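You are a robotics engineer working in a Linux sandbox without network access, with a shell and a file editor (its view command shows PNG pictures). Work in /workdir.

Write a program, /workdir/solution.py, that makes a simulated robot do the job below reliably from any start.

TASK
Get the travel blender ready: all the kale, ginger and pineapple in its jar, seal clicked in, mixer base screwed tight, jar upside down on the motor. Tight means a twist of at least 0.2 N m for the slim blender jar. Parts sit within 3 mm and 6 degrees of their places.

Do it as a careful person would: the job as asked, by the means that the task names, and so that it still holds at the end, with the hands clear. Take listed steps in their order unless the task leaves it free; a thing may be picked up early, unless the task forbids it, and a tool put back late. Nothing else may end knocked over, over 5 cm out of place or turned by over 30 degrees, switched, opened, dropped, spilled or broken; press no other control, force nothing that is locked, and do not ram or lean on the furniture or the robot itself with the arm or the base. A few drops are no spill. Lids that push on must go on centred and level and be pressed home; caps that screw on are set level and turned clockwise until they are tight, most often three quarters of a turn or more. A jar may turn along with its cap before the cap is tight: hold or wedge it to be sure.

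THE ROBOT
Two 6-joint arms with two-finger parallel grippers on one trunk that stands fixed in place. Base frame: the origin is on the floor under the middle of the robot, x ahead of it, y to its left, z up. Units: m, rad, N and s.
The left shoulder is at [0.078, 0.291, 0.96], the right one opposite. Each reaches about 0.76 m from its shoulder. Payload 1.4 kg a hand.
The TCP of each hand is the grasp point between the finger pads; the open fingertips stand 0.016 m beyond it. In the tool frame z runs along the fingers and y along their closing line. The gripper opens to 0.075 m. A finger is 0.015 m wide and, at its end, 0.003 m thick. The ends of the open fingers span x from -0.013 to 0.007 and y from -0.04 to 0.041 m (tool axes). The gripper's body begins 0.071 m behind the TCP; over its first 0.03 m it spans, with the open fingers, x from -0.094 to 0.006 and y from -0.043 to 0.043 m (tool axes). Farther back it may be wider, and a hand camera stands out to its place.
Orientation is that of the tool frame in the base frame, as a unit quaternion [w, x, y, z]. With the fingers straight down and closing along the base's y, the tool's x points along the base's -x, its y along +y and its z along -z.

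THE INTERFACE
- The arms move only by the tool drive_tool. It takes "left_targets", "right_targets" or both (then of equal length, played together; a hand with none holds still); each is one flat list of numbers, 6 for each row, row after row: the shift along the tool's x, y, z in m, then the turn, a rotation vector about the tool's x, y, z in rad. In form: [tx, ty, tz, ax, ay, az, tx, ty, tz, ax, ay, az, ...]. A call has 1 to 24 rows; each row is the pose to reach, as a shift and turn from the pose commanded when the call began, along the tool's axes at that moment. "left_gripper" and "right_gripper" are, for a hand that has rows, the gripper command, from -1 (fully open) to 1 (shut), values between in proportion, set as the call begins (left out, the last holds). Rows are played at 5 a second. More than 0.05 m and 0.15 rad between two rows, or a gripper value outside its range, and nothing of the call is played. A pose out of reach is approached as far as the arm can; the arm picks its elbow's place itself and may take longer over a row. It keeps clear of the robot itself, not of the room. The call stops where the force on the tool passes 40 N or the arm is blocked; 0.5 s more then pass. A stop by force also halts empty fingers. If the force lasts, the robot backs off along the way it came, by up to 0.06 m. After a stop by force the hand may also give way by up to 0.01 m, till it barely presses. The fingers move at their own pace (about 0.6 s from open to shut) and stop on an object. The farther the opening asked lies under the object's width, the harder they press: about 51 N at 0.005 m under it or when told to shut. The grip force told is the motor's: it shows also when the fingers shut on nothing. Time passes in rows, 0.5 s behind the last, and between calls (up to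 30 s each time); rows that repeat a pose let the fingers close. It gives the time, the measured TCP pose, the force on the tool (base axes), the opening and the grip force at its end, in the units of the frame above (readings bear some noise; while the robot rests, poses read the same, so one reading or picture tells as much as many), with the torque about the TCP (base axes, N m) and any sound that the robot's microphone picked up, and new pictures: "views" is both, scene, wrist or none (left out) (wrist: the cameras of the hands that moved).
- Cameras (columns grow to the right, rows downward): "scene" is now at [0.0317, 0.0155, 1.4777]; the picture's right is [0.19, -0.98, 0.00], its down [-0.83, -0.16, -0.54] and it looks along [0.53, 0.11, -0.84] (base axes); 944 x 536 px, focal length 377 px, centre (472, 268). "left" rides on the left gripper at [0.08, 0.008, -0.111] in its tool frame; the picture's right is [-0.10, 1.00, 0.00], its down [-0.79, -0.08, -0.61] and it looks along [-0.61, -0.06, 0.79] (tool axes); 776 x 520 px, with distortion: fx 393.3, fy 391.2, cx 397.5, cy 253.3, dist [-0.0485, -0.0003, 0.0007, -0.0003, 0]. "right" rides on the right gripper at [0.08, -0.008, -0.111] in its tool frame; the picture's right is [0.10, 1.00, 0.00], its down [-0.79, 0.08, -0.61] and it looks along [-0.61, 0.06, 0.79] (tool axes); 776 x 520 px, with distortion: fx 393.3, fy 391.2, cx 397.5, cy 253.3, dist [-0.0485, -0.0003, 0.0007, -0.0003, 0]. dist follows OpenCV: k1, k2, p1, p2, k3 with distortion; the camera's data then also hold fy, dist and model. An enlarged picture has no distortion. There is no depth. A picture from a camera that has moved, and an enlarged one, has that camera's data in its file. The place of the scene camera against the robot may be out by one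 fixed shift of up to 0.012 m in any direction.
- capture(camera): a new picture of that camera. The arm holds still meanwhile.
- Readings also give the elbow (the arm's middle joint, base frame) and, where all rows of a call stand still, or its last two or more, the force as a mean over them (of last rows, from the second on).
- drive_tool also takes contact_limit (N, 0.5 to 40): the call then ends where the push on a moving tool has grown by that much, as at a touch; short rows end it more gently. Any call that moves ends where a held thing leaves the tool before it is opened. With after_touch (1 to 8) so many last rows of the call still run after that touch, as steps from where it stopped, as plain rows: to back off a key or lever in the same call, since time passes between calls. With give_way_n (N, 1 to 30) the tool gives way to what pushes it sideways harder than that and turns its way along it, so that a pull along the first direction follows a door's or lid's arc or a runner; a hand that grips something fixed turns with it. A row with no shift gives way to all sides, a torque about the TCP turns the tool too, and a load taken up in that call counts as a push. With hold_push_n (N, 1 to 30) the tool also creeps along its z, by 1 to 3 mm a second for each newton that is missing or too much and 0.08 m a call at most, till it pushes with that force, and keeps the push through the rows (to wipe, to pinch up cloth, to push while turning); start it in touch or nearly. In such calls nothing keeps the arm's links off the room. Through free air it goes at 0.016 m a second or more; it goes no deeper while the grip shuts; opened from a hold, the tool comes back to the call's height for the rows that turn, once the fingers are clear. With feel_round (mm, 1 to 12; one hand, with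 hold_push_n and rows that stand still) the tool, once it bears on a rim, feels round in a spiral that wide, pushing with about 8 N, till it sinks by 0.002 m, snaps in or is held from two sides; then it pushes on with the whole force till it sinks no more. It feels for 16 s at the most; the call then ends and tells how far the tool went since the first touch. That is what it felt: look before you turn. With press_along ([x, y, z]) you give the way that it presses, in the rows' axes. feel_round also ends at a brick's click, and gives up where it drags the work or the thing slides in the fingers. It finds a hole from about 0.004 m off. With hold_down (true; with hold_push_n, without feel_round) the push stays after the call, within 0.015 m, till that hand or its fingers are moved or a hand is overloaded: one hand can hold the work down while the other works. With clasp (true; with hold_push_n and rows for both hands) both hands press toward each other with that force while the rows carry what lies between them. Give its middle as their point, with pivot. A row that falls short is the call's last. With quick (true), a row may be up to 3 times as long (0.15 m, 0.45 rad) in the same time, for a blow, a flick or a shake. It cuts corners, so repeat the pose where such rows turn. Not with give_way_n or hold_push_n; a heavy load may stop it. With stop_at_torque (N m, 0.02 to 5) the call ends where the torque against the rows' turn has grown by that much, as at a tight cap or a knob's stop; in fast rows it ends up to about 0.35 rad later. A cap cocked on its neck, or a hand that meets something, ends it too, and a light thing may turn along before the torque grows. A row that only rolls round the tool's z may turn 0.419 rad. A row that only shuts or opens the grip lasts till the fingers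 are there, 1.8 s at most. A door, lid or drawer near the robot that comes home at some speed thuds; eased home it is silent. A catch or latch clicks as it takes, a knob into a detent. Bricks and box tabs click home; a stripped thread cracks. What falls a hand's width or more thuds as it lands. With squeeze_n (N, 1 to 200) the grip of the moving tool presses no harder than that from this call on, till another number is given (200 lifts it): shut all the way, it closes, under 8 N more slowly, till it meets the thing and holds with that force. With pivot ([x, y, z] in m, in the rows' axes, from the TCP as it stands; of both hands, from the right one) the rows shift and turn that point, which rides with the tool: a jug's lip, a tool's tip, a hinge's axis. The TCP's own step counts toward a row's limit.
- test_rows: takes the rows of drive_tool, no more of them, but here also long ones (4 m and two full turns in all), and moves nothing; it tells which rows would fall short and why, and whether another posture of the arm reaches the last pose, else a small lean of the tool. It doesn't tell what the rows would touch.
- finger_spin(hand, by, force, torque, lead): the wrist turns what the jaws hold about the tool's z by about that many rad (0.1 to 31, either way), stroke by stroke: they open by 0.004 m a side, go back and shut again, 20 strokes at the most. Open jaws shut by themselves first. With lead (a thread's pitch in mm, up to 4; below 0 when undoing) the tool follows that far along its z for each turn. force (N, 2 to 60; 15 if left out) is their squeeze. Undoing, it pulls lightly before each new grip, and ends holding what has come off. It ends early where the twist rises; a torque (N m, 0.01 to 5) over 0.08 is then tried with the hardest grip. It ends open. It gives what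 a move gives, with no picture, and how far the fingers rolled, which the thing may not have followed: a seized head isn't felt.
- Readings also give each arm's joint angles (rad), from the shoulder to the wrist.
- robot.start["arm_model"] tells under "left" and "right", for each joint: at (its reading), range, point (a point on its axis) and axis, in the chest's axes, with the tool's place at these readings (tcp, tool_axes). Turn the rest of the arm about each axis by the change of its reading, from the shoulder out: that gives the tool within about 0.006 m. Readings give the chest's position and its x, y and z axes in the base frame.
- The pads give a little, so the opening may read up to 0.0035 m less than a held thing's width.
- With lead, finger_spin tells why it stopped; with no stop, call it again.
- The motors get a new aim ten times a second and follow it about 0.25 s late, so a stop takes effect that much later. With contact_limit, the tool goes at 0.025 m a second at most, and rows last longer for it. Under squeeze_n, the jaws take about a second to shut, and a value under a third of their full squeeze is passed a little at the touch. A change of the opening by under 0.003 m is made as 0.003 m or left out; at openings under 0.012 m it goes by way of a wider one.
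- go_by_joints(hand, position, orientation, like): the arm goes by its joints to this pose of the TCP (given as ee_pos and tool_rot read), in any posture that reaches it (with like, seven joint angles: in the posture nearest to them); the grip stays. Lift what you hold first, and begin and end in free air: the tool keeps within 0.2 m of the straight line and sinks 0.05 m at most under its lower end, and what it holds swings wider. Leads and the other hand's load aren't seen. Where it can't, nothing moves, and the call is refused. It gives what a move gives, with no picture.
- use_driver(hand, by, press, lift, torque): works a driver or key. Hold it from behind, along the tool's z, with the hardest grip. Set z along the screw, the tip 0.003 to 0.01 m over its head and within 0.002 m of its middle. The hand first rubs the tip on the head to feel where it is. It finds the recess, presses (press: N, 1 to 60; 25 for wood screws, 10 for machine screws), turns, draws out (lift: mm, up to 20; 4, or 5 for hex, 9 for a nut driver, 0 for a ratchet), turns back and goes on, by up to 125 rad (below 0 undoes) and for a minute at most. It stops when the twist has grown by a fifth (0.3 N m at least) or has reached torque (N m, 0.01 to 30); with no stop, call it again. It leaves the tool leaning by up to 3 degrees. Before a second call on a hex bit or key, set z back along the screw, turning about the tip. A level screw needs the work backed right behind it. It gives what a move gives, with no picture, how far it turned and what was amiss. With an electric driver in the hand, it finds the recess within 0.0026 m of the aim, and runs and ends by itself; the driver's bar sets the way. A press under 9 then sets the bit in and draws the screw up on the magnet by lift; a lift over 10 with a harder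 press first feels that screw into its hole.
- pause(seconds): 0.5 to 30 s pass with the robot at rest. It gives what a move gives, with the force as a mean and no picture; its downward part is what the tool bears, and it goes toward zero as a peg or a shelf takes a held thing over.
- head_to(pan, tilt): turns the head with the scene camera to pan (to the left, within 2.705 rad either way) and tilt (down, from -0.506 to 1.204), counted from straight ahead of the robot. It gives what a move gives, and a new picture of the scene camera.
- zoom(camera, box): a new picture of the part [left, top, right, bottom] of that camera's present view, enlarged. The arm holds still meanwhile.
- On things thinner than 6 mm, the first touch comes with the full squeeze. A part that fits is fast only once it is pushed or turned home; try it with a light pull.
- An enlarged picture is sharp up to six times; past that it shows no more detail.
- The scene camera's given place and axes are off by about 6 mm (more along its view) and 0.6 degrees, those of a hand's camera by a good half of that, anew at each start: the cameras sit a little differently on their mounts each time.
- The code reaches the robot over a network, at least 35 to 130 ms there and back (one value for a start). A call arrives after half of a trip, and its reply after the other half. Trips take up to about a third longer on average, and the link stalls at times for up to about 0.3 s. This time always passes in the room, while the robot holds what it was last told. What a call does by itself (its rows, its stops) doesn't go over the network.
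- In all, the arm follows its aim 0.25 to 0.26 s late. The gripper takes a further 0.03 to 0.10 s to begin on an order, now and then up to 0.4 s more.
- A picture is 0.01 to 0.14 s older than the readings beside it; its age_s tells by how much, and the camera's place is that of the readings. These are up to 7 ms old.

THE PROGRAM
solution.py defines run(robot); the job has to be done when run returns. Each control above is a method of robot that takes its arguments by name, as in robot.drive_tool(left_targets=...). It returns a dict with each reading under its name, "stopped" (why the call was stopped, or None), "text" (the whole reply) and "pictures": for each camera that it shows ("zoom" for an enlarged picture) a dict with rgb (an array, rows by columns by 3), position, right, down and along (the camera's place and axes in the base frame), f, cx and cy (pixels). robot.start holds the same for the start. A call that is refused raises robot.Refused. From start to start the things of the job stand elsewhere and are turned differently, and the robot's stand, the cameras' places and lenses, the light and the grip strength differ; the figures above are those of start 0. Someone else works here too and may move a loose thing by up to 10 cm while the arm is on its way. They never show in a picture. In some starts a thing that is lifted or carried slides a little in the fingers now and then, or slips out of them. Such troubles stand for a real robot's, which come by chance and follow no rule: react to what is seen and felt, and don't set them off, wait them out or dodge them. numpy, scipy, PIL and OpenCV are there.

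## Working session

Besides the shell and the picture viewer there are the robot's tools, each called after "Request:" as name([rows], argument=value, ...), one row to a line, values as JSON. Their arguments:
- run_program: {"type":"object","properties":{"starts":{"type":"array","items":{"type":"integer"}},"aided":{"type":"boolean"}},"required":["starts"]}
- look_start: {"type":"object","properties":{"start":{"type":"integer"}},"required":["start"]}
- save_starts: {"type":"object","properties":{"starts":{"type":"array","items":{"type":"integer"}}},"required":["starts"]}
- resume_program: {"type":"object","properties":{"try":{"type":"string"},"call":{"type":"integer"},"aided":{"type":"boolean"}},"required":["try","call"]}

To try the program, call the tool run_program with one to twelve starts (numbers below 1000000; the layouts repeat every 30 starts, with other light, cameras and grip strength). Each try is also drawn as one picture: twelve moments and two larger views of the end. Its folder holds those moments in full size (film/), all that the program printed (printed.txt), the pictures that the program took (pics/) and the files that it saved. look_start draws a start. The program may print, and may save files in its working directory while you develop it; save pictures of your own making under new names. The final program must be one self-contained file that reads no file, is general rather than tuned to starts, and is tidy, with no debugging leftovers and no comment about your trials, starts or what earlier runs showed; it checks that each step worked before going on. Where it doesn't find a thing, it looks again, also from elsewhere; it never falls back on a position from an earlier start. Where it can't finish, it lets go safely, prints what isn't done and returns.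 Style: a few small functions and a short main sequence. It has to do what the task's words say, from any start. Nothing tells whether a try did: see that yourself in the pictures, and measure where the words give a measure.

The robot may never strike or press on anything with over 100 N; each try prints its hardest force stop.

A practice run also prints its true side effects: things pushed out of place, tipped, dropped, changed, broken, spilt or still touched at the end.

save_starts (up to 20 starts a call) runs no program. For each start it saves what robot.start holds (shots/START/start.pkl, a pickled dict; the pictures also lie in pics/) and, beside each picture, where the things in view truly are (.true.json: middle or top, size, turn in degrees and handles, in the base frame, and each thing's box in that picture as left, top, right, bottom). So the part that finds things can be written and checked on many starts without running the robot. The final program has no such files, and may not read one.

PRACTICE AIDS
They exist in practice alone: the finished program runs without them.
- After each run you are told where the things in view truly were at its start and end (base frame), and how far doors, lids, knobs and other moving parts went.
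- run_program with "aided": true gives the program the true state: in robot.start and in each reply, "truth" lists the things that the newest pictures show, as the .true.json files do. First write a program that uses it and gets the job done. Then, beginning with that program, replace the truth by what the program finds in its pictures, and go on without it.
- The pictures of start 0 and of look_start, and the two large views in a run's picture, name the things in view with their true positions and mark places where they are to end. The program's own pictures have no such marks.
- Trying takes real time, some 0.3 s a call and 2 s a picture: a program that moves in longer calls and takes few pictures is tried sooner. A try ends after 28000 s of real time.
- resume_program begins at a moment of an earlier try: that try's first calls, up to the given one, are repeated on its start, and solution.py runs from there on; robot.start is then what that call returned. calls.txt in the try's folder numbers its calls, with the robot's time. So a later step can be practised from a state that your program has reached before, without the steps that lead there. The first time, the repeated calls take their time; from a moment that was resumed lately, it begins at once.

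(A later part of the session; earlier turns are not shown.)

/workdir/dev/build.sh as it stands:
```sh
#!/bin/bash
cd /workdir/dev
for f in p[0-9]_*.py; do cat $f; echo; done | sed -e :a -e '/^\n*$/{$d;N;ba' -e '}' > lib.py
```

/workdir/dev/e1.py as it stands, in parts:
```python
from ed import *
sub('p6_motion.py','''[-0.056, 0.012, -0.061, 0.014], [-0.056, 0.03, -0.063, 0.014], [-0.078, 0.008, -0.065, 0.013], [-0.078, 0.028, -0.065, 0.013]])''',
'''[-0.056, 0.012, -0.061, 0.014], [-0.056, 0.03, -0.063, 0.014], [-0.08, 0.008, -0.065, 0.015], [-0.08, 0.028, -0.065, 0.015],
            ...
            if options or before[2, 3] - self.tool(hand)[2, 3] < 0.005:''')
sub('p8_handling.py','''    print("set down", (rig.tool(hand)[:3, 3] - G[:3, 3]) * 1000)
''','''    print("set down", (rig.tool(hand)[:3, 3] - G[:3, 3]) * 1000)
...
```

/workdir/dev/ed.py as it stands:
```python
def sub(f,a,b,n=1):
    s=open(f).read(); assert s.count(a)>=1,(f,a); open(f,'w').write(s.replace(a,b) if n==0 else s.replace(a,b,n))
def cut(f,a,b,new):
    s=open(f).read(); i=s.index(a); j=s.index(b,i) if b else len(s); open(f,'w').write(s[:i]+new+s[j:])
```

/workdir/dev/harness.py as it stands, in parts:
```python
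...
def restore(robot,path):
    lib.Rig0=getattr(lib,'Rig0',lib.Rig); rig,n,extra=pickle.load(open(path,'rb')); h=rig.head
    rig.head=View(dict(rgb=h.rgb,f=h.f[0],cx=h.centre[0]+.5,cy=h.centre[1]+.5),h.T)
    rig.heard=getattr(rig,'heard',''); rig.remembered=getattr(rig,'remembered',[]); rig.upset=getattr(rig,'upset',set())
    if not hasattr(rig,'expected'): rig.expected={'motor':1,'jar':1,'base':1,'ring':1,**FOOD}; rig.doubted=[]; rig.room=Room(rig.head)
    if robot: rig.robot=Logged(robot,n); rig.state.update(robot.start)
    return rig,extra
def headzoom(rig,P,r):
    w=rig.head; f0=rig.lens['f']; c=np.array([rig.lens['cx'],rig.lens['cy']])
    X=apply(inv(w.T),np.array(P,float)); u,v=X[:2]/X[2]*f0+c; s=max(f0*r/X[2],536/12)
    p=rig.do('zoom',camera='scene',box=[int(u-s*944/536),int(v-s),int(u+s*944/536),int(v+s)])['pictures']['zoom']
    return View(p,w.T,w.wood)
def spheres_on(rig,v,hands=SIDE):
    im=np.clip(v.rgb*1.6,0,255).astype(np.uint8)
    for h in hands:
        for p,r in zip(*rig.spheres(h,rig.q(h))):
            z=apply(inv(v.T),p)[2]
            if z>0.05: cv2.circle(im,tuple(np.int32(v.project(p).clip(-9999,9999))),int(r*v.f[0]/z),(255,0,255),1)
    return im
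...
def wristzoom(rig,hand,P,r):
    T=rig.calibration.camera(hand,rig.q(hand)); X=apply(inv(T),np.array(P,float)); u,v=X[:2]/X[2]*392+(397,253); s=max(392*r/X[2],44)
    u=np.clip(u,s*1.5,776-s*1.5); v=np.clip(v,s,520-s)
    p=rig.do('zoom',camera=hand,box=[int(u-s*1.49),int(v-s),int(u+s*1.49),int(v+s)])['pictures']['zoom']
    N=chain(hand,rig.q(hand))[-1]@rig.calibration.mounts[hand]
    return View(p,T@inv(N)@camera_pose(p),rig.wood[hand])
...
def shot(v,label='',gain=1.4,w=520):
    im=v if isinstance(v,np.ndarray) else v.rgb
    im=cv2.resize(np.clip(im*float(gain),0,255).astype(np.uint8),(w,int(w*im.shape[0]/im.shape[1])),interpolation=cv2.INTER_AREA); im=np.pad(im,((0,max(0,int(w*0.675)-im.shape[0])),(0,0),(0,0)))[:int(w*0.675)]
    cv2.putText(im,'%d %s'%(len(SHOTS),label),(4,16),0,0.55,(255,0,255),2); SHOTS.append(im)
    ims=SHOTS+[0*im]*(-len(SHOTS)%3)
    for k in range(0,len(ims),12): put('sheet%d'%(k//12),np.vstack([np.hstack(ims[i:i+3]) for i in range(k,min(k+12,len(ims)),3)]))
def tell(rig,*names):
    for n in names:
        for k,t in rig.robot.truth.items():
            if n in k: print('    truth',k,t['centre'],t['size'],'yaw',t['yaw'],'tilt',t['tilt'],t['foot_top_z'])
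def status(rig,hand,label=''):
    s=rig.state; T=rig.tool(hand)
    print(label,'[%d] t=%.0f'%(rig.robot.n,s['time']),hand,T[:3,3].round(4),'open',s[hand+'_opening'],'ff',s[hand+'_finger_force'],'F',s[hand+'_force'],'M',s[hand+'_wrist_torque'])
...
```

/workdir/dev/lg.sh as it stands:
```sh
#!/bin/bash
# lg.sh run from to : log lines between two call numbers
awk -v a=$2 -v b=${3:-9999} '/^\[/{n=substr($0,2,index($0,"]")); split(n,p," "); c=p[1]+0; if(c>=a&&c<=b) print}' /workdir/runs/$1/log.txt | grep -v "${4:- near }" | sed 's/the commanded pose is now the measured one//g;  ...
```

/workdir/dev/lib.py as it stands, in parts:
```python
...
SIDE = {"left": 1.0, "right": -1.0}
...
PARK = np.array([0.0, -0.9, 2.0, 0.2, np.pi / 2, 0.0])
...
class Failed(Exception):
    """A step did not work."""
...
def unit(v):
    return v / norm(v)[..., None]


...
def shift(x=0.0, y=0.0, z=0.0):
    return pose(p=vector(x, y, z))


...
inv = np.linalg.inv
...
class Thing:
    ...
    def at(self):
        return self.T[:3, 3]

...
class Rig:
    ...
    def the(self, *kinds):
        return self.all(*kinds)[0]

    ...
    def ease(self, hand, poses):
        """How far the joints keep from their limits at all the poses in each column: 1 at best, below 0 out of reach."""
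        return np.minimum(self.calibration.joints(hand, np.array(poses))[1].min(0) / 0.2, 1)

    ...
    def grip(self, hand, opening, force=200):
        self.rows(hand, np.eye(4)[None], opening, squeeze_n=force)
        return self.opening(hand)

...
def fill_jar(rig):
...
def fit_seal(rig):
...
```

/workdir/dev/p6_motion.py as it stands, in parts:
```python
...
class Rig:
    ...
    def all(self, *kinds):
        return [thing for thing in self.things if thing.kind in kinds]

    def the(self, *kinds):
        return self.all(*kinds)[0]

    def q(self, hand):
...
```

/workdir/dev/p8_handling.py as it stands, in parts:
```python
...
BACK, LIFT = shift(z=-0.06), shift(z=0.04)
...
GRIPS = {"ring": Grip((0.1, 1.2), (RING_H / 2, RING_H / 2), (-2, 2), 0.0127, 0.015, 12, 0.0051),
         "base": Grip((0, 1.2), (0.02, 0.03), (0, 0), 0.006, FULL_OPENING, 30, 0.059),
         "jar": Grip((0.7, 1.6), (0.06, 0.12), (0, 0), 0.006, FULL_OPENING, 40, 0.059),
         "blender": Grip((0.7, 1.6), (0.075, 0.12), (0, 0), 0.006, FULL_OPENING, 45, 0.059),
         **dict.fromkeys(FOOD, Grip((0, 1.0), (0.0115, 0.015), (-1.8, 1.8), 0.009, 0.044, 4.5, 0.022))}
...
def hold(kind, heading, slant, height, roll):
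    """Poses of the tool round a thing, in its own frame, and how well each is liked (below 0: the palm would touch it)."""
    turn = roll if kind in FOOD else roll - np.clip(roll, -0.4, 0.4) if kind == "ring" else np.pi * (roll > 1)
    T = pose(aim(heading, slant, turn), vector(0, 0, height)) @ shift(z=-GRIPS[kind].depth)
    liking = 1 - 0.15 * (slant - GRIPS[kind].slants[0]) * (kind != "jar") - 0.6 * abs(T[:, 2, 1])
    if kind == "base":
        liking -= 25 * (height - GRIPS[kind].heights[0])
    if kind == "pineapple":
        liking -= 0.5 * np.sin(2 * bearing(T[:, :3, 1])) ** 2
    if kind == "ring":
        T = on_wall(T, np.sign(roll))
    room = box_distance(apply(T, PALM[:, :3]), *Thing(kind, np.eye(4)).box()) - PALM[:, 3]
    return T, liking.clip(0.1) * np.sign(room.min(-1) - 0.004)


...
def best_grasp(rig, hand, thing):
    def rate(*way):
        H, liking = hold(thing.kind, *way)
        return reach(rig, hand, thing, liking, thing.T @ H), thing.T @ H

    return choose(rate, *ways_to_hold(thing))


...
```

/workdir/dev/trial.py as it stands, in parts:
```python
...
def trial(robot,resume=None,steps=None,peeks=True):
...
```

```bash
cd /workdir/dev; cat > /workdir/solution.py <<'EOF'
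import sys; sys.path.insert(0,'/workdir/dev')
from trial import *
def prep(rig):
    rig.expected={'motor':1,'jar':1,'base':1}; rig.upset|={'base'}; rig.robot.n=339
def run(robot): trial(robot,'/workdir/runs/067_start322/fit_seal.pkl',[lambda rig:None][:0]+['PREP','screw_base','mount'],peeks=False)
EOF
cat > /workdir/solution.py <<'EOF'
import sys; sys.path.insert(0,'/workdir/dev')
from trial import *
def prep(rig):
    rig.upset|={'base'}; rig.robot.n=339
def run(robot): trial(robot,'/workdir/runs/067_start322/fit_seal.pkl',[prep,'screw_base','mount'],peeks=False)
EOF
W=200 ./lg.sh 067_start322 325 345
```

```text
[325 538s] closed base [ 0.5 -0.4 -0.3] [ 0.3 -0.2 -0.7] 0.0591 tilt -0.00
[326 538s] in hand base err [ 1. -1. -1.] open 0.0591 30.4
[330 544s] in hand base err [ 1. -0. -1.] open 0.0591 28.8
[330 544s] grasp right jar@[0.356 0.169 0.75 ] T[0.352 0.165 0.834] z[ 0.71 0.68 -0.18] 
[331 544s] [331] drive_tool {} -> stopped in row 5 (left hand): the held thing left the tool; heard: thud | 
[331 546s] ! grasp call 331 the left hand lost its hold
[331 546s] Trying again, since the left hand lost its hold.
[331 546s] free_hands 
[334 551s] survey 
[339 551s] fit jar 0.37 moved [ 0. 0. 0. 0.2 -0. 0. ] err [ 2. -1. -1.]
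[339 551s] things plate@[ 0.429 -0.398 0.74 ] rail@[ 0.435 -0.408 0.74 ] rail@[ 0.424 -0.387 0.74 ] motor@[ 0.474 -0.089 0.74 ] jar@[0.357 0.169 0.75 ] base@[ 0.326 -0.213 0.77 ]
[339 551s] screw_base 
[339 551s] bring_base base@[ 0.326 -0.213 0.77 ] 
[339 551s] plan stand the base 0.95
[339 551s] relocate base@[ 0.326 -0.213 0.77 ] 
[339 551s] plan move the base -0.47
[339 551s] ! relocate call 339 there is no room to move the base
[339 551s] Trying again, since there is no room to move the base.
[339 551s] free_hands 
[340 566s] survey 
[345 566s] fit jar 0.38 moved [0. 0. 0. 0. 0.1 0. ] err [ 2. -1. -1.]
[345 566s] things plate@[ 0.429 -0.398 0.74 ] rail@[ 0.435 -0.408 0.74 ] rail@[ 0.424 -0.387 0.74 ] motor@[ 0.474 -0.089 0.74 ] jar@[0.357 0.169 0.75 ] base@[ 0.326 -0.213 0.77 ]
[345 566s] screw_base 
[345 566s] bring_base base@[ 0.326 -0.213 0.77 ] 
[345 566s] plan stand the base 0.96
[345 566s] relocate base@[ 0.326 -0.213 0.77 ] 
[345 566s] plan move the base -0.46
[345 566s] ! relocate call 345 there is no room to move the base
[345 566s] Trying again, since there is no room to move the base.
[345 566s] free_hands 
```

Request:
resume_program(try="067_start322", call=339, aided=true)

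```text
start 322: the program ran to its end; ended at 837 s after 165 calls; force stops 0; side effects: none; picture: runs/070_start322/film.png
truly, at the start (base frame, m): small mixer base middle [0.371, -0.23, 0.758], turned 64.0 degrees; pineapple cube middle [0.279, 0.018, 0.752], turned -50.0 degrees; pineapple cube middle [0.519, 0.093, 0.752], turned 91.0 degrees; pineapple cube middle [0.497, 0.008, 0.752], turned -43.0 degrees; ginger nub middle [0.329, -0.045, 0.751], turned -70.0 degrees; kale wad middle [0.536, 0.172, 0.752], turned 56.0 degrees; kale wad middle [0.482, 0.269, 0.752], turned -11.0 degrees; kale wad middle [0.354, -0.147, 0.752], turned -8.0 degrees; seal ring middle [0.441, -0.398, 0.757], turned -56.0 degrees; slim blender jar middle [0.52, -0.228, 0.817], turned 65.0 degrees; green mailer right front ear middle [0.261, 0.463, 0.741], turned to -0.0 degrees (shut 90.0, open 0.0); green mailer right wall top middle [0.336, 0.43, 0.741], turned to 0.0 degrees (shut 90.0, open 0.0); green mailer right outer wall middle [0.336, 0.458, 0.741], turned to 0.0 degrees (shut 90.0, open 0.0); green mailer right inner wall middle [0.336, 0.403, 0.741], turned to 0.0 degrees (shut 90.0, open 0.0); green mailer right back ear middle [0.411, 0.463, 0.741], turned to 0.0 degrees (shut 90.0, open 0.0); green mailer front wall middle [0.26, 0.57, 0.741], turned to 0.0 degrees (shut 90.0, open 0.0)
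truly, at the end (base frame, m): small mixer base middle [0.486, -0.089, 0.84], turned -73.0 degrees; pineapple cube middle [0.486, -0.078, 0.939], turned -32.0 degrees; pineapple cube middle [0.481, -0.077, 0.894], turned -165.0 degrees; pineapple cube middle [0.48, -0.085, 0.866], turned -50.0 degrees; ginger nub middle [0.475, -0.101, 0.904], turned -162.0 degrees; kale wad middle [0.487, -0.102, 0.881], turned -59.0 degrees; kale wad middle [0.488, -0.075, 0.917], turned 69.0 degrees; kale wad middle [0.482, -0.102, 0.927], turned -121.0 degrees; seal ring middle [0.486, -0.089, 0.842], turned 152.0 degrees; slim blender jar middle [0.486, -0.089, 0.922], turned 157.0 degrees
truly, parts that move: green mailer right front ear turns from 90 (shut) to 0 (open) degrees: -0 at the start, -0 to -0 on the way, -0 at the end; green mailer right wall top turns from 90 (shut) to 0 (open) degrees: 0 at the start, 0 to 0 on the way, 0 at the end; green mailer right outer wall turns from 90 (shut) to 0 (open) degrees: 0 at the start, 0 to 0 on the way, 0 at the end; green mailer right inner wall turns from 90 (shut) to 0 (open) degrees: 0 at the start, 0 to 0 on the way, 0 at the end; green mailer right back ear turns from 90 (shut) to 0 (open) degrees: 0 at the start, 0 to 0 on the way, 0 at the end; green mailer front wall turns from 90 (shut) to 0 (open) degrees: 0 at the start, 0 to 0 on the way, 0 at the end; green mailer right lid wing turns from 90 (shut) to 0 (open) degrees: 0 at the start, 0 to 0 on the way, 0 at the end
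cpu 55 rss 296 MB
```

```bash
cd /workdir/dev; W=170 ./lg.sh 070_start322 339 440 ' near \|   fit \|^$' | head -70
```

```text
[339 552s] free_hands 
[340 555s] survey 
[345 555s] things plate@[ 0.429 -0.398 0.74 ] rail@[ 0.435 -0.408 0.74 ] rail@[ 0.424 -0.387 0.74 ] motor@[ 0.474 -0.089 0.74 ] jar@[0.356 0.169 0.75 ] base@[ 0.326 -0.21
[345 555s] screw_base 
[345 555s] bring_base base@[ 0.326 -0.213 0.77 ] 
[345 555s] plan stand the base 0.94
[345 555s] relocate base@[ 0.326 -0.213 0.77 ] 
[345 555s] plan move the base 0.50
[345 555s] take right base@[ 0.326 -0.213 0.77 ] T[ 0.34 -0.203 0.773] z[ 0.47 0.69 -0.55] 
[345 555s] grasp right base@[ 0.326 -0.213 0.77 ] T[ 0.34 -0.203 0.773] z[ 0.47 0.69 -0.55] 
[348 570s] close_on right base@[ 0.322 -0.216 0.77 ] T[ 0.336 -0.206 0.773] z[ 0.47 0.69 -0.55] 
[354 579s] closed base [ 0.2 0.2 -0.3] [ 0.6 0.1 -0.1] 0.0591 tilt -0.05
[355 580s] set_down right T[ 0.266 -0.223 0.759] z[-0.07 -0.59 -0.81] 
[358 591s] set down [ 5.621 -1.008 2.187]
[358 591s] leave right 
[360 593s] survey 
[366 598s] things plate@[ 0.429 -0.398 0.74 ] rail@[ 0.435 -0.408 0.74 ] rail@[ 0.424 -0.387 0.74 ] motor@[ 0.474 -0.089 0.74 ] jar@[0.357 0.169 0.75 ] base@[ 0.272 -0.22
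[366 598s] plan screw the base on 0.81
[366 598s] fetch left base@[ 0.272 -0.227 0.74 ] T[0. 0. 0.008] z[0. 0. 1.] 
[366 598s] plan take the base 0.99
[366 598s] take right base@[ 0.272 -0.227 0.74 ] T[ 0.272 -0.227 0.766] z[ 0. -0.01 -1. ] 
[366 598s] grasp right base@[ 0.272 -0.227 0.74 ] T[ 0.272 -0.227 0.766] z[ 0. -0.01 -1. ] 
[369 614s] close_on right base@[ 0.272 -0.227 0.74 ] T[ 0.272 -0.227 0.766] z[ 0. -0.01 -1. ] 
[373 620s] closed base [-0.7 -0.4 0.5] [-1.6 0.3 0.3] 0.0594 tilt -0.00
[374 621s] hand_over right T[0. 0. 0.008] z[0. 0. 1.] 
[374 621s] offer right T[0. 0. 0.008] z[0. 0. 1.] 
[374 621s] plan hand the base over 0.75
[377 626s] hold base [0.54 0.54 0.54 0.5 ]
[377 626s] hold moved 0.0 before err [-1. -1. -2.] after err [-1. -1. -2.]
[382 632s] hold base [0.46 0.76 0.75 0.7 ]
[382 632s] hold moved 5.0 before err [-1. -2. -2.] after err [ 2. -1. 1.]
[383 634s] close_on left base@[0.323 0.064 1.029] T[0.324 0.056 1.029] z[ 0.11 -0.99 -0.03] 
[388 640s] closed base [-0.3 0.2 0.1] [-0.1 0.4 -0.8] 0.0591 tilt 0.00
[391 646s] stand by 1.0 [0.262 0.336 0.798] [0.357 0.169 0.75 ]
[393 653s] grasp right jar@[0.357 0.169 0.75 ] T[0.353 0.164 0.837] z[ 0.6 0.77 -0.19] 
[396 658s] close_on right jar@[0.357 0.168 0.75 ] T[0.353 0.163 0.837] z[ 0.6 0.77 -0.19] 
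[402 665s] closed jar [ 0.3 0.4 -0.6] [1.1 0.1 0.3] 0.0594 tilt 0.03
[403 668s] seat left T[0.358 0.168 0.928] z[ 0. -0. -1.] 
[405 668s] hold base [0.25 0.64 0.63 0.61]
[405 668s] hold moved 2.9 before err [ 3. 2. -1.] after err [ 2. 0. -2.]
[413 682s] seat [0.212 1.098 2.802]
[420 692s] stroke 1.592953989198129 None
[427 706s] stroke 1.591960595223479 None
[434 720s] stroke 1.5940175819929885 None
```

```bash
cd /workdir/dev; cat > /workdir/solution.py <<'EOF'
import sys; sys.path.insert(0,'/workdir/dev')
from trial import *
def prep(rig):
    rig.robot.n=388
def run(robot): trial(robot,'/workdir/runs/067_start320/fill_jar.pkl',[prep,'fit_seal','screw_base','mount'],peeks=False)
EOF
```

```text
(no output)
```

Request:
resume_program(try="067_start320", call=388, aided=true)

```text
start 320: the program ran to its end; ended at 1089 s after 102 calls; force stops 0; side effects: none; picture: runs/071_start320/film.png
truly, at the start (base frame, m): small mixer base middle [0.703, -0.267, 0.758], turned 24.0 degrees; pineapple cube middle [0.323, -0.047, 0.752], turned 144.0 degrees; pineapple cube middle [0.44, -0.041, 0.752], turned 160.0 degrees; pineapple cube middle [0.45, 0.034, 0.752], turned 27.0 degrees; ginger nub middle [0.502, -0.113, 0.751], turned -52.0 degrees; kale wad middle [0.455, 0.25, 0.752], turned -110.0 degrees; kale wad middle [0.313, 0.221, 0.764], turned -52.0 degrees; kale wad middle [0.501, 0.193, 0.752], turned 109.0 degrees; seal ring middle [0.581, -0.222, 0.757], turned -54.0 degrees; slim blender jar middle [0.663, -0.048, 0.817], turned 157.0 degrees; small chopping board middle [0.311, 0.179, 0.746], turned -44.0 degrees; travel blender motor middle [0.548, 0.067, 0.791], turned -45.0 degrees; drying rest middle [0.581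, -0.222, 0.747], turned -54.0 degrees; ginger shot pack middle [0.244, 0.407, 0.758], turned 43.0 degrees
truly, at the end (base frame, m): small mixer base middle [0.764, -0.201, 0.758], turned 26.0 degrees; pineapple cube middle [0.271, 0.178, 0.791], turned 170.0 degrees; pineapple cube middle [0.292, 0.172, 0.814], turned 178.0 degrees; pineapple cube middle [0.277, 0.171, 0.834], turned -38.0 degrees; ginger nub middle [0.286, 0.196, 0.807], turned 58.0 degrees; kale wad middle [0.29, 0.171, 0.768], turned -122.0 degrees; seal ring middle [0.581, -0.222, 0.757], turned -54.0 degrees; slim blender jar middle [0.284, 0.18, 0.829], turned 37.0 degrees
truly, parts that move: green mailer right inner wall turns from 90 (shut) to 0 (open) degrees: 0 at the start, 0 to 0 on the way, 0 at the end; green mailer right lid wing turns from 90 (shut) to 0 (open) degrees: 0 at the start, 0 to 0 on the way, 0 at the end; green mailer lid turns from 90 (shut) to 0 (open) degrees: -0 at the start, -0 to -0 on the way, -0 at the end; green mailer tuck flap turns from 90 (shut) to 0 (open) degrees: 0 at the start, 0 to 0 on the way, 0 at the end
  ! relocate call 394 there is no room to move the base
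  ! relocate call 400 there is no room to move the base
  ! relocate call 406 there is no room to move the base
  ! relocate call 412 there is no room to move the base
  ! relocate call 418 there is no room to move the base
  ! relocate call 424 there is no room to move the base
  ! relocate call 430 there is no room to move the base
  ! relocate call 436 there is no room to move the base
  ! fetch call 442 there is no room to take the base
  ! fetch call 448 there is no room to take the base
  ! fetch call 454 there is no room to take the base
  ! fetch call 460 there is no room to take the base
  ! fetch call 466 there is no room to take the base
  ! fetch call 472 there is no room to take the base
  ! fetch call 478 there is no room to take the base
  ! fetch call 484 there is no room to take the base
ENDED IndexError('list index out of range') ['attempt', 'mount', 'the']
cpu 102 rss 304 MB
```

```bash
cd /workdir/dev; W=260 ./lg.sh 071_start320 388 400 ' near \|   fit \|^$' | head -20; python3 - <<'EOF'
from ed import *
sub('p8_handling.py','''    if kind == "base":
        liking -= 25 * (height - GRIPS[kind].heights[0])
''','''    if kind == "base":
        shallow = 0.7 * (height - GRIPS[kind].heights[0])
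        T, liking = T @ shift(z=-shallow), liking - 40 * shallow
''')
EOF
./build.sh; cat > /tmp/t.py <<'EOF'
from harness import *
rig,_=restore(None,'/workdir/runs/067_start320/fill_jar.pkl')
b=rig.the('base'); print(b.at, [ (t.kind,t.at.round(3)) for t in rig.things])
for h in SIDE: rig.state[h+'_joint angles']=np.insert(PARK,2,0)
for r in (0.68,0.70,0.71,0.72,0.73):
    b.T=shift(*(np.array([0.06,-0.3,0.74])+r*unit(np.array([0.704,0.099,0]))))
    s,G=best_grasp(rig,'right',b); H=inv(b.T)@G
    print(r,b.at.round(3),'%.2f'%s,'slant %.2f'%np.arccos(-G[2,2]),H[:3,3].round(4), 'ease',rig.ease('right',[G[None],(G@BACK)[None],(LIFT@G)[None]]))
EOF
PYTHONPATH=.:$PYTHONPATH python3 /tmp/t.py
```

```text
[388 951s] free_hands 
[389 954s] survey 
[394 954s] things motor@[0.549 0.065 0.74 ] jar@[0.286 0.181 0.751] base@[ 0.764 -0.203 0.74 ] ring@[ 0.58 -0.223 0.755] plate@[ 0.58 -0.223 0.74 ] rail@[ 0.588 -0.233 0.74 ] rail@[ 0.573 -0.214 0.74 ]
[394 954s] fit_seal 
[394 954s] bring_base base@[ 0.764 -0.203 0.74 ] 
[394 954s] plan stand the base 0.95
[394 954s] relocate base@[ 0.764 -0.203 0.74 ] 
[394 954s] plan move the base -0.06
[394 954s] ! relocate call 394 there is no room to move the base
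[394 954s] Trying again, since there is no room to move the base.
[394 954s] free_hands 
[395 965s] survey 
[400 965s] things motor@[0.549 0.065 0.74 ] jar@[0.286 0.181 0.751] base@[ 0.764 -0.203 0.74 ] ring@[ 0.58 -0.223 0.755] plate@[ 0.58 -0.223 0.74 ] rail@[ 0.588 -0.233 0.74 ] rail@[ 0.573 -0.214 0.74 ]
[400 965s] fit_seal 
[400 965s] bring_base base@[ 0.764 -0.203 0.74 ] 
[400 965s] plan stand the base 0.95
[400 965s] relocate base@[ 0.764 -0.203 0.74 ] 
[400 965s] plan move the base -0.04
[400 965s] ! relocate call 400 there is no room to move the base
[400 965s] Trying again, since there is no room to move the base.
[ 0.703  -0.2692  0.74  ] [('motor', array([0.549, 0.065, 0.74 ])), ('jar', array([0.285, 0.18 , 0.751])), ('base', array([ 0.703, -0.269,  0.74 ])), ('ring', array([ 0.58 , -0.223,  0.755])), ('plate', array([ 0.58 , -0.223,  0.74 ])), ('rail', array([ 0.588, -0.233,  0.74 ])), ('rail', array([ 0.573, -0.214,  0.74 ]))]
0.68 [ 0.733 -0.205  0.74 ] 0.59 slant 0.92 [-0.0084  0.0021  0.0335] ease [0.8929]
0.7 [ 0.753 -0.203  0.74 ] 0.29 slant 1.00 [-0.0105  0.0029  0.0368] ease [0.5088]
0.71 [ 0.763 -0.201  0.74 ] 0.15 slant 1.03 [-0.0108  0.0026  0.0366] ease [0.2617]
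0.72 [ 0.773 -0.2    0.74 ] 0.00 slant 1.03 [-0.0109  0.0013  0.0365] ease [0.0043]
0.73 [ 0.783 -0.198  0.74 ] -0.12 slant 1.07 [-0.0113  0.0013  0.0362] ease [-0.2045]
```

```bash
cd /workdir/dev; python3 - <<'EOF'
from ed import *
sub('p6_motion.py','''        return self.all(*kinds)[0]
''','''        if not self.all(*kinds):
            raise Failed(f"the {kinds[0]} was not found")
        return self.all(*kinds)[0]
''')
EOF
./build.sh; cat > /workdir/solution.py <<'EOF'
import sys; sys.path.insert(0,'/workdir/dev')
from trial import *
def prep(rig):
    rig.robot.n=388
def run(robot): trial(robot,'/workdir/runs/067_start320/fill_jar.pkl',[prep,'fit_seal'],peeks=False)
EOF
```

```text
(no output)
```

Request:
resume_program(try="067_start320", call=388, aided=true)

```text
start 320: the program ran to its end; ended at 1135 s after 125 calls; force stops 0; side effects: none; picture: runs/072_start320/film.png
truly, at the start (base frame, m): small mixer base middle [0.703, -0.267, 0.758], turned 24.0 degrees; pineapple cube middle [0.323, -0.047, 0.752], turned 144.0 degrees; pineapple cube middle [0.44, -0.041, 0.752], turned 160.0 degrees; pineapple cube middle [0.45, 0.034, 0.752], turned 27.0 degrees; ginger nub middle [0.502, -0.113, 0.751], turned -52.0 degrees; kale wad middle [0.455, 0.25, 0.752], turned -110.0 degrees; kale wad middle [0.313, 0.221, 0.764], turned -52.0 degrees; kale wad middle [0.501, 0.193, 0.752], turned 109.0 degrees; seal ring middle [0.581, -0.222, 0.757], turned -54.0 degrees; slim blender jar middle [0.663, -0.048, 0.817], turned 157.0 degrees; small chopping board middle [0.311, 0.179, 0.746], turned -44.0 degrees; travel blender motor middle [0.548, 0.067, 0.791], turned -45.0 degrees; drying rest middle [0.581, -0.222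, 0.747], turned -54.0 degrees; ginger shot pack middle [0.244, 0.407, 0.758], turned 43.0 degrees
truly, at the end (base frame, m): small mixer base middle [0.342, -0.039, 0.758], turned 104.0 degrees; pineapple cube middle [0.271, 0.178, 0.791], turned 170.0 degrees; pineapple cube middle [0.292, 0.172, 0.814], turned 178.0 degrees; pineapple cube middle [0.277, 0.171, 0.834], turned -38.0 degrees; ginger nub middle [0.286, 0.196, 0.807], turned 58.0 degrees; kale wad middle [0.29, 0.171, 0.768], turned -122.0 degrees; kale wad middle [0.272, 0.187, 0.768], turned -112.0 degrees; kale wad middle [0.298, 0.18, 0.791], turned -93.0 degrees; seal ring middle [0.342, -0.039, 0.76], turned 121.0 degrees; slim blender jar middle [0.284, 0.18, 0.829], turned 37.0 degrees; small chopping board middle [0.311, 0.179, 0.746], turned -44.0 degrees; travel blender motor middle [0.548, 0.067, 0.791], turned -45.0 degrees; drying rest middle [0.583, -0.23, 0.747], turned -61.0 degrees
  ! close_on call 430 the fingers did not close on the ring
cpu 31 rss 285 MB
```

```bash
cd /workdir/dev; W=200 ./lg.sh 072_start320 394 470 ' near \|   fit \|^$' | head -60; ls /workdir/runs/072_start320
```

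```text
[394 953s] things motor@[0.549 0.065 0.74 ] jar@[0.286 0.181 0.751] base@[ 0.764 -0.203 0.74 ] ring@[ 0.58 -0.223 0.755] plate@[ 0.58 -0.223 0.74 ] rail@[ 0.588 -0.233 0.74 ] rail@[ 0.573 -0.214 0.74 
[394 953s] fit_seal 
[394 953s] bring_base base@[ 0.764 -0.203 0.74 ] 
[394 953s] plan stand the base 0.95
[394 953s] relocate base@[ 0.764 -0.203 0.74 ] 
[394 953s] plan move the base 0.07
[394 953s] take right base@[ 0.764 -0.203 0.74 ] T[ 0.754 -0.201 0.775] z[ 0.83 -0.17 -0.53] 
[394 953s] grasp right base@[ 0.764 -0.203 0.74 ] T[ 0.754 -0.201 0.775] z[ 0.83 -0.17 -0.53] 
[397 963s] close_on right base@[ 0.764 -0.201 0.74 ] T[ 0.754 -0.199 0.775] z[ 0.83 -0.17 -0.53] 
[406 975s] closed base [0.2 0.6 0.7] [0.9 0.4 2.4] 0.0595 tilt 0.00
[407 976s] set_down right T[ 0.331 -0.055 0.775] z[ 0.22 0.82 -0.53] 
[410 986s] set down [ 5.882 4.978 -0.437]
[410 986s] leave right 
[412 989s] survey 
[418 993s] things motor@[0.549 0.065 0.74 ] jar@[0.286 0.181 0.751] base@[ 0.342 -0.04 0.74 ] ring@[ 0.58 -0.223 0.755] plate@[ 0.58 -0.223 0.74 ] rail@[ 0.588 -0.233 0.74 ] rail@[ 0.573 -0.214 0.74 ]
[418 993s] lay_seal 
[418 993s] examine_ring ring@[ 0.58 -0.223 0.755] 
[418 993s] plan look at the ring 1.06
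[422 1002s] plan move the ring 0.97
[422 1002s] take right ring@[ 0.58 -0.223 0.755] T[ 0.562 -0.208 0.77 ] z[ 0.21 0.19 -0.96] 
[422 1002s] grasp right ring@[ 0.58 -0.223 0.755] T[ 0.562 -0.208 0.77 ] z[ 0.21 0.19 -0.96] 
[425 1007s] close_on right ring@[ 0.581 -0.223 0.755] T[ 0.562 -0.208 0.77 ] z[ 0.21 0.19 -0.96] 
[428 1012s] closed ring [ 0.3 -1.1 -0.3] [ 0.4 0.3 -1. ] 0.0 tilt -0.00
[430 1014s] ! close_on call 430 the fingers did not close on the ring
[430 1014s] Trying again, since the fingers did not close on the ring.
[430 1014s] free_hands 
[432 1020s] survey 
[437 1020s] things plate@[ 0.58 -0.223 0.74 ] rail@[ 0.587 -0.233 0.74 ] rail@[ 0.573 -0.214 0.74 ] motor@[0.549 0.065 0.74 ] jar@[0.286 0.181 0.751] base@[ 0.342 -0.04 0.74 ] ring@[ 0.577 -0.227 0.75
[437 1020s] fit_seal 
[437 1020s] lay_seal 
[437 1020s] examine_ring ring@[ 0.577 -0.227 0.755] 
[437 1020s] plan look at the ring 1.08
[440 1028s] outlier match 7.203244428493185
[440 1028s] plan move the ring 0.98
[440 1028s] take right ring@[ 0.578 -0.228 0.755] T[ 0.555 -0.236 0.77 ] z[ 0.11 -0.21 -0.97] 
[440 1028s] grasp right ring@[ 0.578 -0.228 0.755] T[ 0.555 -0.236 0.77 ] z[ 0.11 -0.21 -0.97] 
[443 1037s] close_on right ring@[ 0.578 -0.227 0.755] T[ 0.555 -0.235 0.77 ] z[ 0.11 -0.21 -0.97] 
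[447 1043s] closed ring [ 0.5 -0.1 -0.7] [-0.3 -1.1 -0.8] 0.0053 tilt 0.00
[454 1051s] hold ring [0.73 0.74 0.74 0.73]
[454 1051s] hold moved 0.0 before err [ 1. -0. 1.] after err [ 1. -0. 1.]
[461 1062s] press_seal 
[461 1062s] plan press the seal in 1.00
[466 1072s] sweep_rim left base@[ 0.341 -0.04 0.74 ] 
calls.txt
crops0.png
film
film.png
fit_seal.pkl
log.txt
pics
printed.txt
solution.py
views.pkl
```

```bash
cd /workdir/dev; W=200 ./lg.sh 072_start320 418 445 '^$' | grep " fit \|outlier"; cat sheet.py | head -30; python3 sheet.py 380 0.055 072_start320:418-445:ring
```

```text
[418 993s] fit jar 0.40 moved [ 0. 0. 0. -0. -0. 0.] err [2. 2. 0.]
[422 1002s] fit ring 0.85 moved [ 0.6 0. 0. 0.1 -0.1 0.3] err [-1. 1. 1.]
[422 1002s] fit ring 0.85 moved [ 0.5 0.1 0. -5.5 2.2 7.6] err [-1. 1. 1.]
[422 1002s] fit ring 0.39 moved [-1.1 -1.8 -0. -0.1 -0.1 0.1] err [ 11. -4. -14.]
[425 1007s] fit ring 0.88 moved [ 0. 0. 0. 0.7 0.5 -0.9] err [ 0. 1. -0.]
[437 1020s] fit jar 0.40 moved [ 0. 0. 0. 0. -0. 0.] err [2. 2. 0.]
[440 1028s] outlier match 7.203244428493185
[440 1028s] fit ring 0.84 moved [ 0.5 0.2 0. 0.8 -0.3 -0.7] err [-0. 0. -0.]
[440 1028s] fit ring 0.84 moved [ 0.4 -0.1 0. -4.9 2. 6.9] err [-0. 0. -0.]
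[440 1028s] fit ring 0.39 moved [-0.8 -2.5 0. -0.5 0.1 0.9] err [ 10. -4. -14.]
[443 1037s] fit ring 0.81 moved [ 0. 0. 0. 0. 0.5 -0.2] err [-0. 1. 0.]
"""sheet.py run:from-to ... -> pics/a.png with the kept views (whole pictures or crops)"""
import sys; from views import *; import data
ims=[];labels=[]; size=int(sys.argv[1]); r=float(sys.argv[2])
for a in sys.argv[3:]:
    run,*rng=a.split(':'); rng=rng or ['0-9999']; want=rng[1:] ; lo,hi=map(int,(rng[0].split('-')*2)[:2])
    for d in views(run):
        if lo<=d['n']<=hi and d['label']!='sight' and (not want or d['kind'] in want or d['label'] in want):
            v=view(d); dist=norm(d['T'][:3,3]-v.T[:3,3])
            ims.append(data.crop(v,d['kind'],d['T'],size,r=v.f[0]*r/dist if r else None)); labels.append('%s %d %s'%(d['run'][9:],d['n'],d['label']))
data.save('a',ims,min(len(ims),1600//size),labels); print(len(ims))
14
```

View /workdir/pics/a.png

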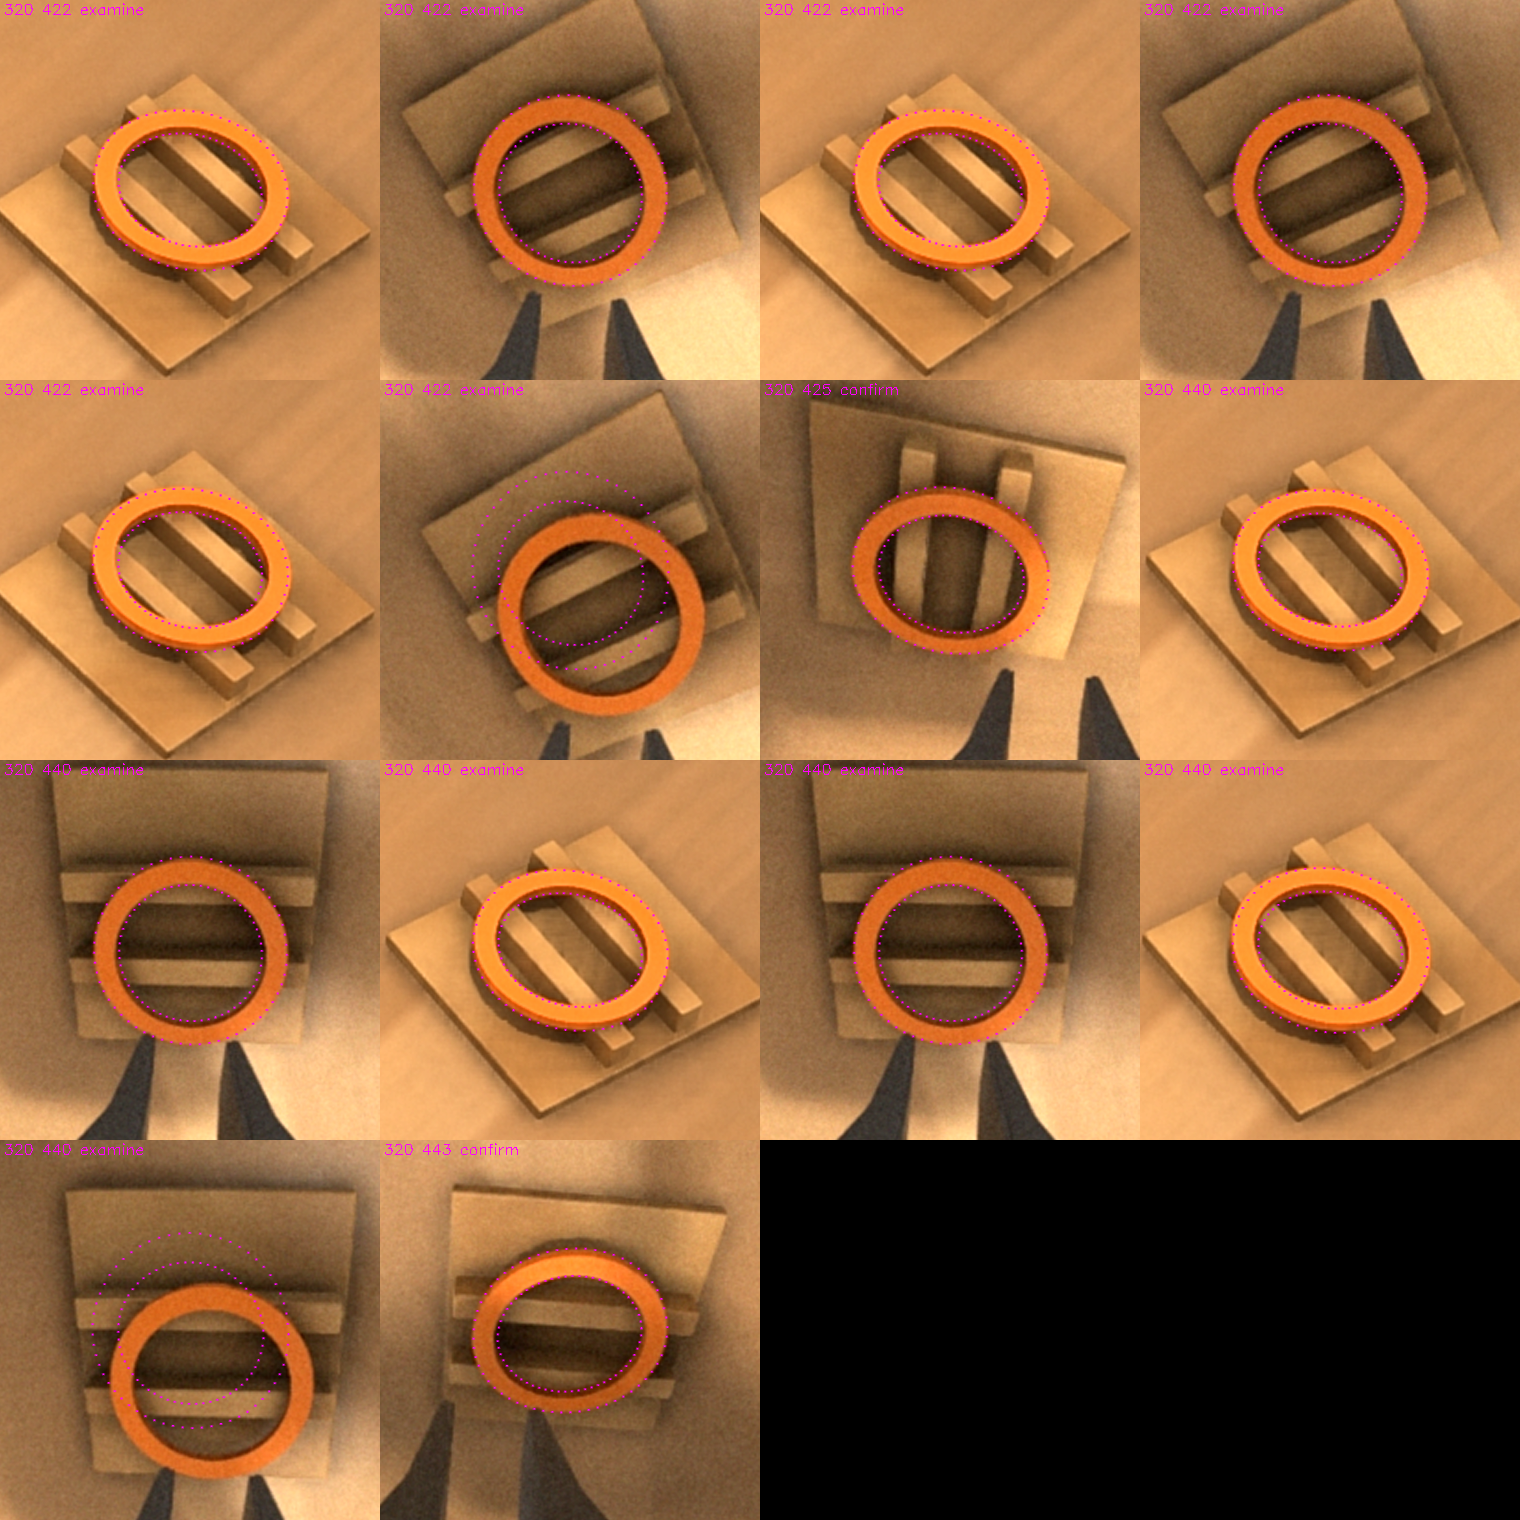

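```bash
cd /workdir/runs; grep -H "closed ring" 06*/log.txt 05[5-9]*/log.txt | sed 's/\/log.txt:\[[ 0-9]*s\] */ /' | cut -c1-110 | tail -45; sed -n '425,431p' 072_start320/calls.txt | cut -c1-200; tail -n 3 072_start320/calls.txt | cut -c1-200
```

```text
060_start313 closed ring [-0.1 -0.6 -0.1] [-0.4 -1.  -0.3] 0.0058 tilt 0.00
060_start315 closed ring [-1.4  0.2 -0.6] [-0.5  1.2 -1.1] 0.0046 tilt -0.00
060_start332 closed ring [ 0.6 -0.9 -0.3] [ 2.7 -0.6  1.2] 0.0044 tilt 0.00
060_start335 closed ring [ 0.7 -0.3 -0.7] [ 0.5 -0.3 -1.4] 0.0053 tilt 0.00
060_start336 closed ring [ 0.4 -0.3  0.5] [-0.1  0.1  0.7] 0.005 tilt 0.00
060_start338 closed ring [ 1.4 -1.4  1.8] [ 1.6 -0.   2.1] 0.0044 tilt 0.34
067_start316 closed ring [0.4 0.2 0.3] [ 1.2  0.2 -0.5] 0.0051 tilt 0.00
067_start317 closed ring [ 0.3 -0.2 -0.7] [0.5 0.6 0.1] 0.0041 tilt 0.00
067_start318 closed ring [ 0.2 -0.7 -0.7] [ 0.6 -0.3 -0.7] 0.006 tilt -0.00
067_start319 closed ring [0.3 0.4 0.7] [ 0.6  0.4 -0.8] 0.0043 tilt 0.00
067_start321 closed ring [ 0.9 -1.  -0. ] [ 2.2 -0.6  0.7] 0.0053 tilt -0.24
067_start322 closed ring [-0.6 -0.2  0.1] [0.3 0.2 0.1] 0.0048 tilt 0.00
067_start323 closed ring [-1.2 -0.5 -0.1] [-1.8 -0.2 -0.8] 0.0044 tilt 0.00
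067_start324 closed ring [ 0.3 -0.  -0.1] [ 0.1 -0.6 -0.7] 0.006 tilt 0.01
067_start325 closed ring [ 0.7 -0.5  0.7] [1.3 0.6 0.9] 0.0051 tilt 0.00
067_start326 closed ring [ 0.3 -0.3  0.6] [ 0.2 -0.8 -0.6] 0.005 tilt 0.00
056_start158 closed ring [ 0.  -0.3  1.2] [ 2.5 -2.1  3.1] 0.0047 tilt 0.31
056_start158 closed ring [-0.2  0.3 -0. ] [0.7 1.5 1.1] 0.0044 tilt 0.31
056_start160 closed ring [ 0.7 -0.5 -0.1] [3.2 0.1 1.4] 0.0037 tilt -0.00
056_start160 closed ring [ 0.1 -0.4  0.5] [-1.5 -1.  -0.9] 0.0044 tilt -0.00
056_start162 closed ring [ 0.9 -0.   0.2] [1.4 0.4 0.8] 0.0047 tilt 0.00
056_start164 closed ring [-0.6  0.  -0.5] [ 1.7 -1.   0.4] 0.0044 tilt -0.00
056_start165 closed ring [0.1 0.7 0.5] [-0.2  0.1 -0.1] 0.0045 tilt 0.00
056_start167 closed ring [ 0.2 -0.1 -0.3] [0.9 0.5 0.4] 0.0044 tilt 0.00
056_start169 closed ring [-0.9  1.   0.3] [-0.9  0.6 -0.6] 0.0046 tilt -0.00
056_start181 closed ring [-1.5 -0.9  0.2] [ 1.4 -0.6  2.9] 0.0054 tilt -0.58
058_start300 closed ring [0.5 0.8 0.5] [1.7 1.2 1.1] 0.0044 tilt 0.22
058_start301 closed ring [ 1.9 -0.5  0.2] [4.3 0.2 4.1] 0.0063 tilt -0.58
058_start302 closed ring [ 0.1  0.7 -0.1] [-1.1  0.7 -1.3] 0.0061 tilt 0.00
058_start302 closed ring [-0.2  0.7  0.1] [0.2 0.9 0.6] 0.0054 tilt 0.00
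058_start302 closed ring [-0.3  0.5 -0. ] [0.7 1.1 0.6] 0.0048 tilt 0.00
058_start303 closed ring [ 0.5 -0.2  0. ] [ 0.5 -0.2 -0.8] 0.0044 tilt -0.00
058_start304 closed ring [ 0.9 -0.5 -0. ] [ 1.5 -0.6 -0.2] 0.005 tilt 0.00
058_start306 closed ring [0.4 0.1 0.4] [1.2 0.3 0.5] 0.0058 tilt 0.00
058_start306 closed ring [1.1 0.1 0.4] [ 2.   1.5 -0.1] 0.0055 tilt 0.00
058_start306 closed ring [-0.  -0.5 -0.6] [0.  0.2 0.6] 0.0058 tilt 0.00
058_start306 closed ring [ 0.3  0.2 -0.7] [-0.5  0.8 -2.2] 0.006 tilt 0.00
058_start306 closed ring [-0.4 -0.5 -0.2] [ 0.1 -1.4 -0.4] 0.0057 tilt 0.00
058_start306 closed ring [0.8 1.4 0. ] [ 0.7  0.7 -0.5] 0.0054 tilt 0.00
058_start306 closed ring [ 0.8  1.1 -0.2] [ 0.4  0.7 -0.8] 0.0051 tilt -0.00
058_start307 closed ring [ 1.  -0.5  0.1] [ 0.3 -0.4 -1.1] 0.0044 tilt 0.00
058_start308 closed ring [ 1.8 -0.6  2.9] [ 2.7 -1.1  3.7] 0.0046 tilt 0.30
058_start308 closed ring [ 0.6 -1.1  0.8] [ 1.  -1.4  2.5] 0.0048 tilt 0.30
058_start308 closed ring [ 0.8 -0.3  0.4] [1.8 0.3 2.2] 0.0048 tilt 0.30
058_start314 closed ring [0.5 0.2 0.6] [ 2.  -0.3  0.6] 0.0051 tilt -0.00
425 1008.3 s zoom
426 1009.8 s drive_tool
427 1010.8 s drive_tool
428 1012.2 s drive_tool
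429 1013.3 s drive_tool
430 1014.5 s drive_tool
431 1016.1 s pause
511 1132.8 s drive_tool
512 1133.8 s drive_tool
513 1135.0 s drive_tool
```

```bash
cd /workdir/dev; cat > /workdir/solution.py <<'EOF'
import sys; sys.path.insert(0,'/workdir/dev')
from trial import *
def prep(rig):
    P=[0.57,-0.215,0.757]
    for k in range(2):
        shot(wristzoom(rig,'right',P,0.04),'wrist'); tell(rig,'seal','rest'); shot(headzoom(rig,P,0.05),'head'); status(rig,'right')
        v=wristzoom(rig,'right',P,0.04); shot(spheres_on(rig,v,['right']),'model',1.0)
        rig.grip('right',0,12)
def run(robot): trial(robot,'/workdir/runs/072_start320/fit_seal.pkl',[prep],peeks=False)
EOF
```

```text
(no output)
```

Request:
resume_program(try="072_start320", call=427, aided=true)

```text
start 320: the program ran to its end; ended at 1016 s after 8 calls; force stops 0; side effects: tb seal is still touched; picture: runs/073_start320/film.png
truly, at the start (base frame, m): small mixer base middle [0.703, -0.267, 0.758], turned 24.0 degrees; pineapple cube middle [0.323, -0.047, 0.752], turned 144.0 degrees; pineapple cube middle [0.44, -0.041, 0.752], turned 160.0 degrees; pineapple cube middle [0.45, 0.034, 0.752], turned 27.0 degrees; ginger nub middle [0.502, -0.113, 0.751], turned -52.0 degrees; kale wad middle [0.455, 0.25, 0.752], turned -110.0 degrees; kale wad middle [0.313, 0.221, 0.764], turned -52.0 degrees; kale wad middle [0.501, 0.193, 0.752], turned 109.0 degrees; seal ring middle [0.581, -0.222, 0.757], turned -54.0 degrees; slim blender jar middle [0.663, -0.048, 0.817], turned 157.0 degrees; small chopping board middle [0.311, 0.179, 0.746], turned -44.0 degrees; travel blender motor middle [0.548, 0.067, 0.791], turned -45.0 degrees; drying rest middle [0.581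, -0.222, 0.747], turned -54.0 degrees; ginger shot pack middle [0.244, 0.407, 0.758], turned 43.0 degrees
truly, at the end (base frame, m): small mixer base middle [0.341, -0.036, 0.758], turned 118.0 degrees; pineapple cube middle [0.271, 0.178, 0.791], turned 170.0 degrees; pineapple cube middle [0.292, 0.172, 0.814], turned 178.0 degrees; pineapple cube middle [0.277, 0.171, 0.834], turned -38.0 degrees; ginger nub middle [0.286, 0.196, 0.807], turned 58.0 degrees; kale wad middle [0.29, 0.171, 0.768], turned -122.0 degrees; seal ring middle [0.578, -0.223, 0.76], turned -62.0 degrees; slim blender jar middle [0.284, 0.18, 0.829], turned 37.0 degrees; drying rest middle [0.581, -0.223, 0.747], turned -54.0 degrees; travel blender motor middle [0.548, 0.067, 0.791], turned -45.0 degrees
cpu 3 rss 188 MB
```

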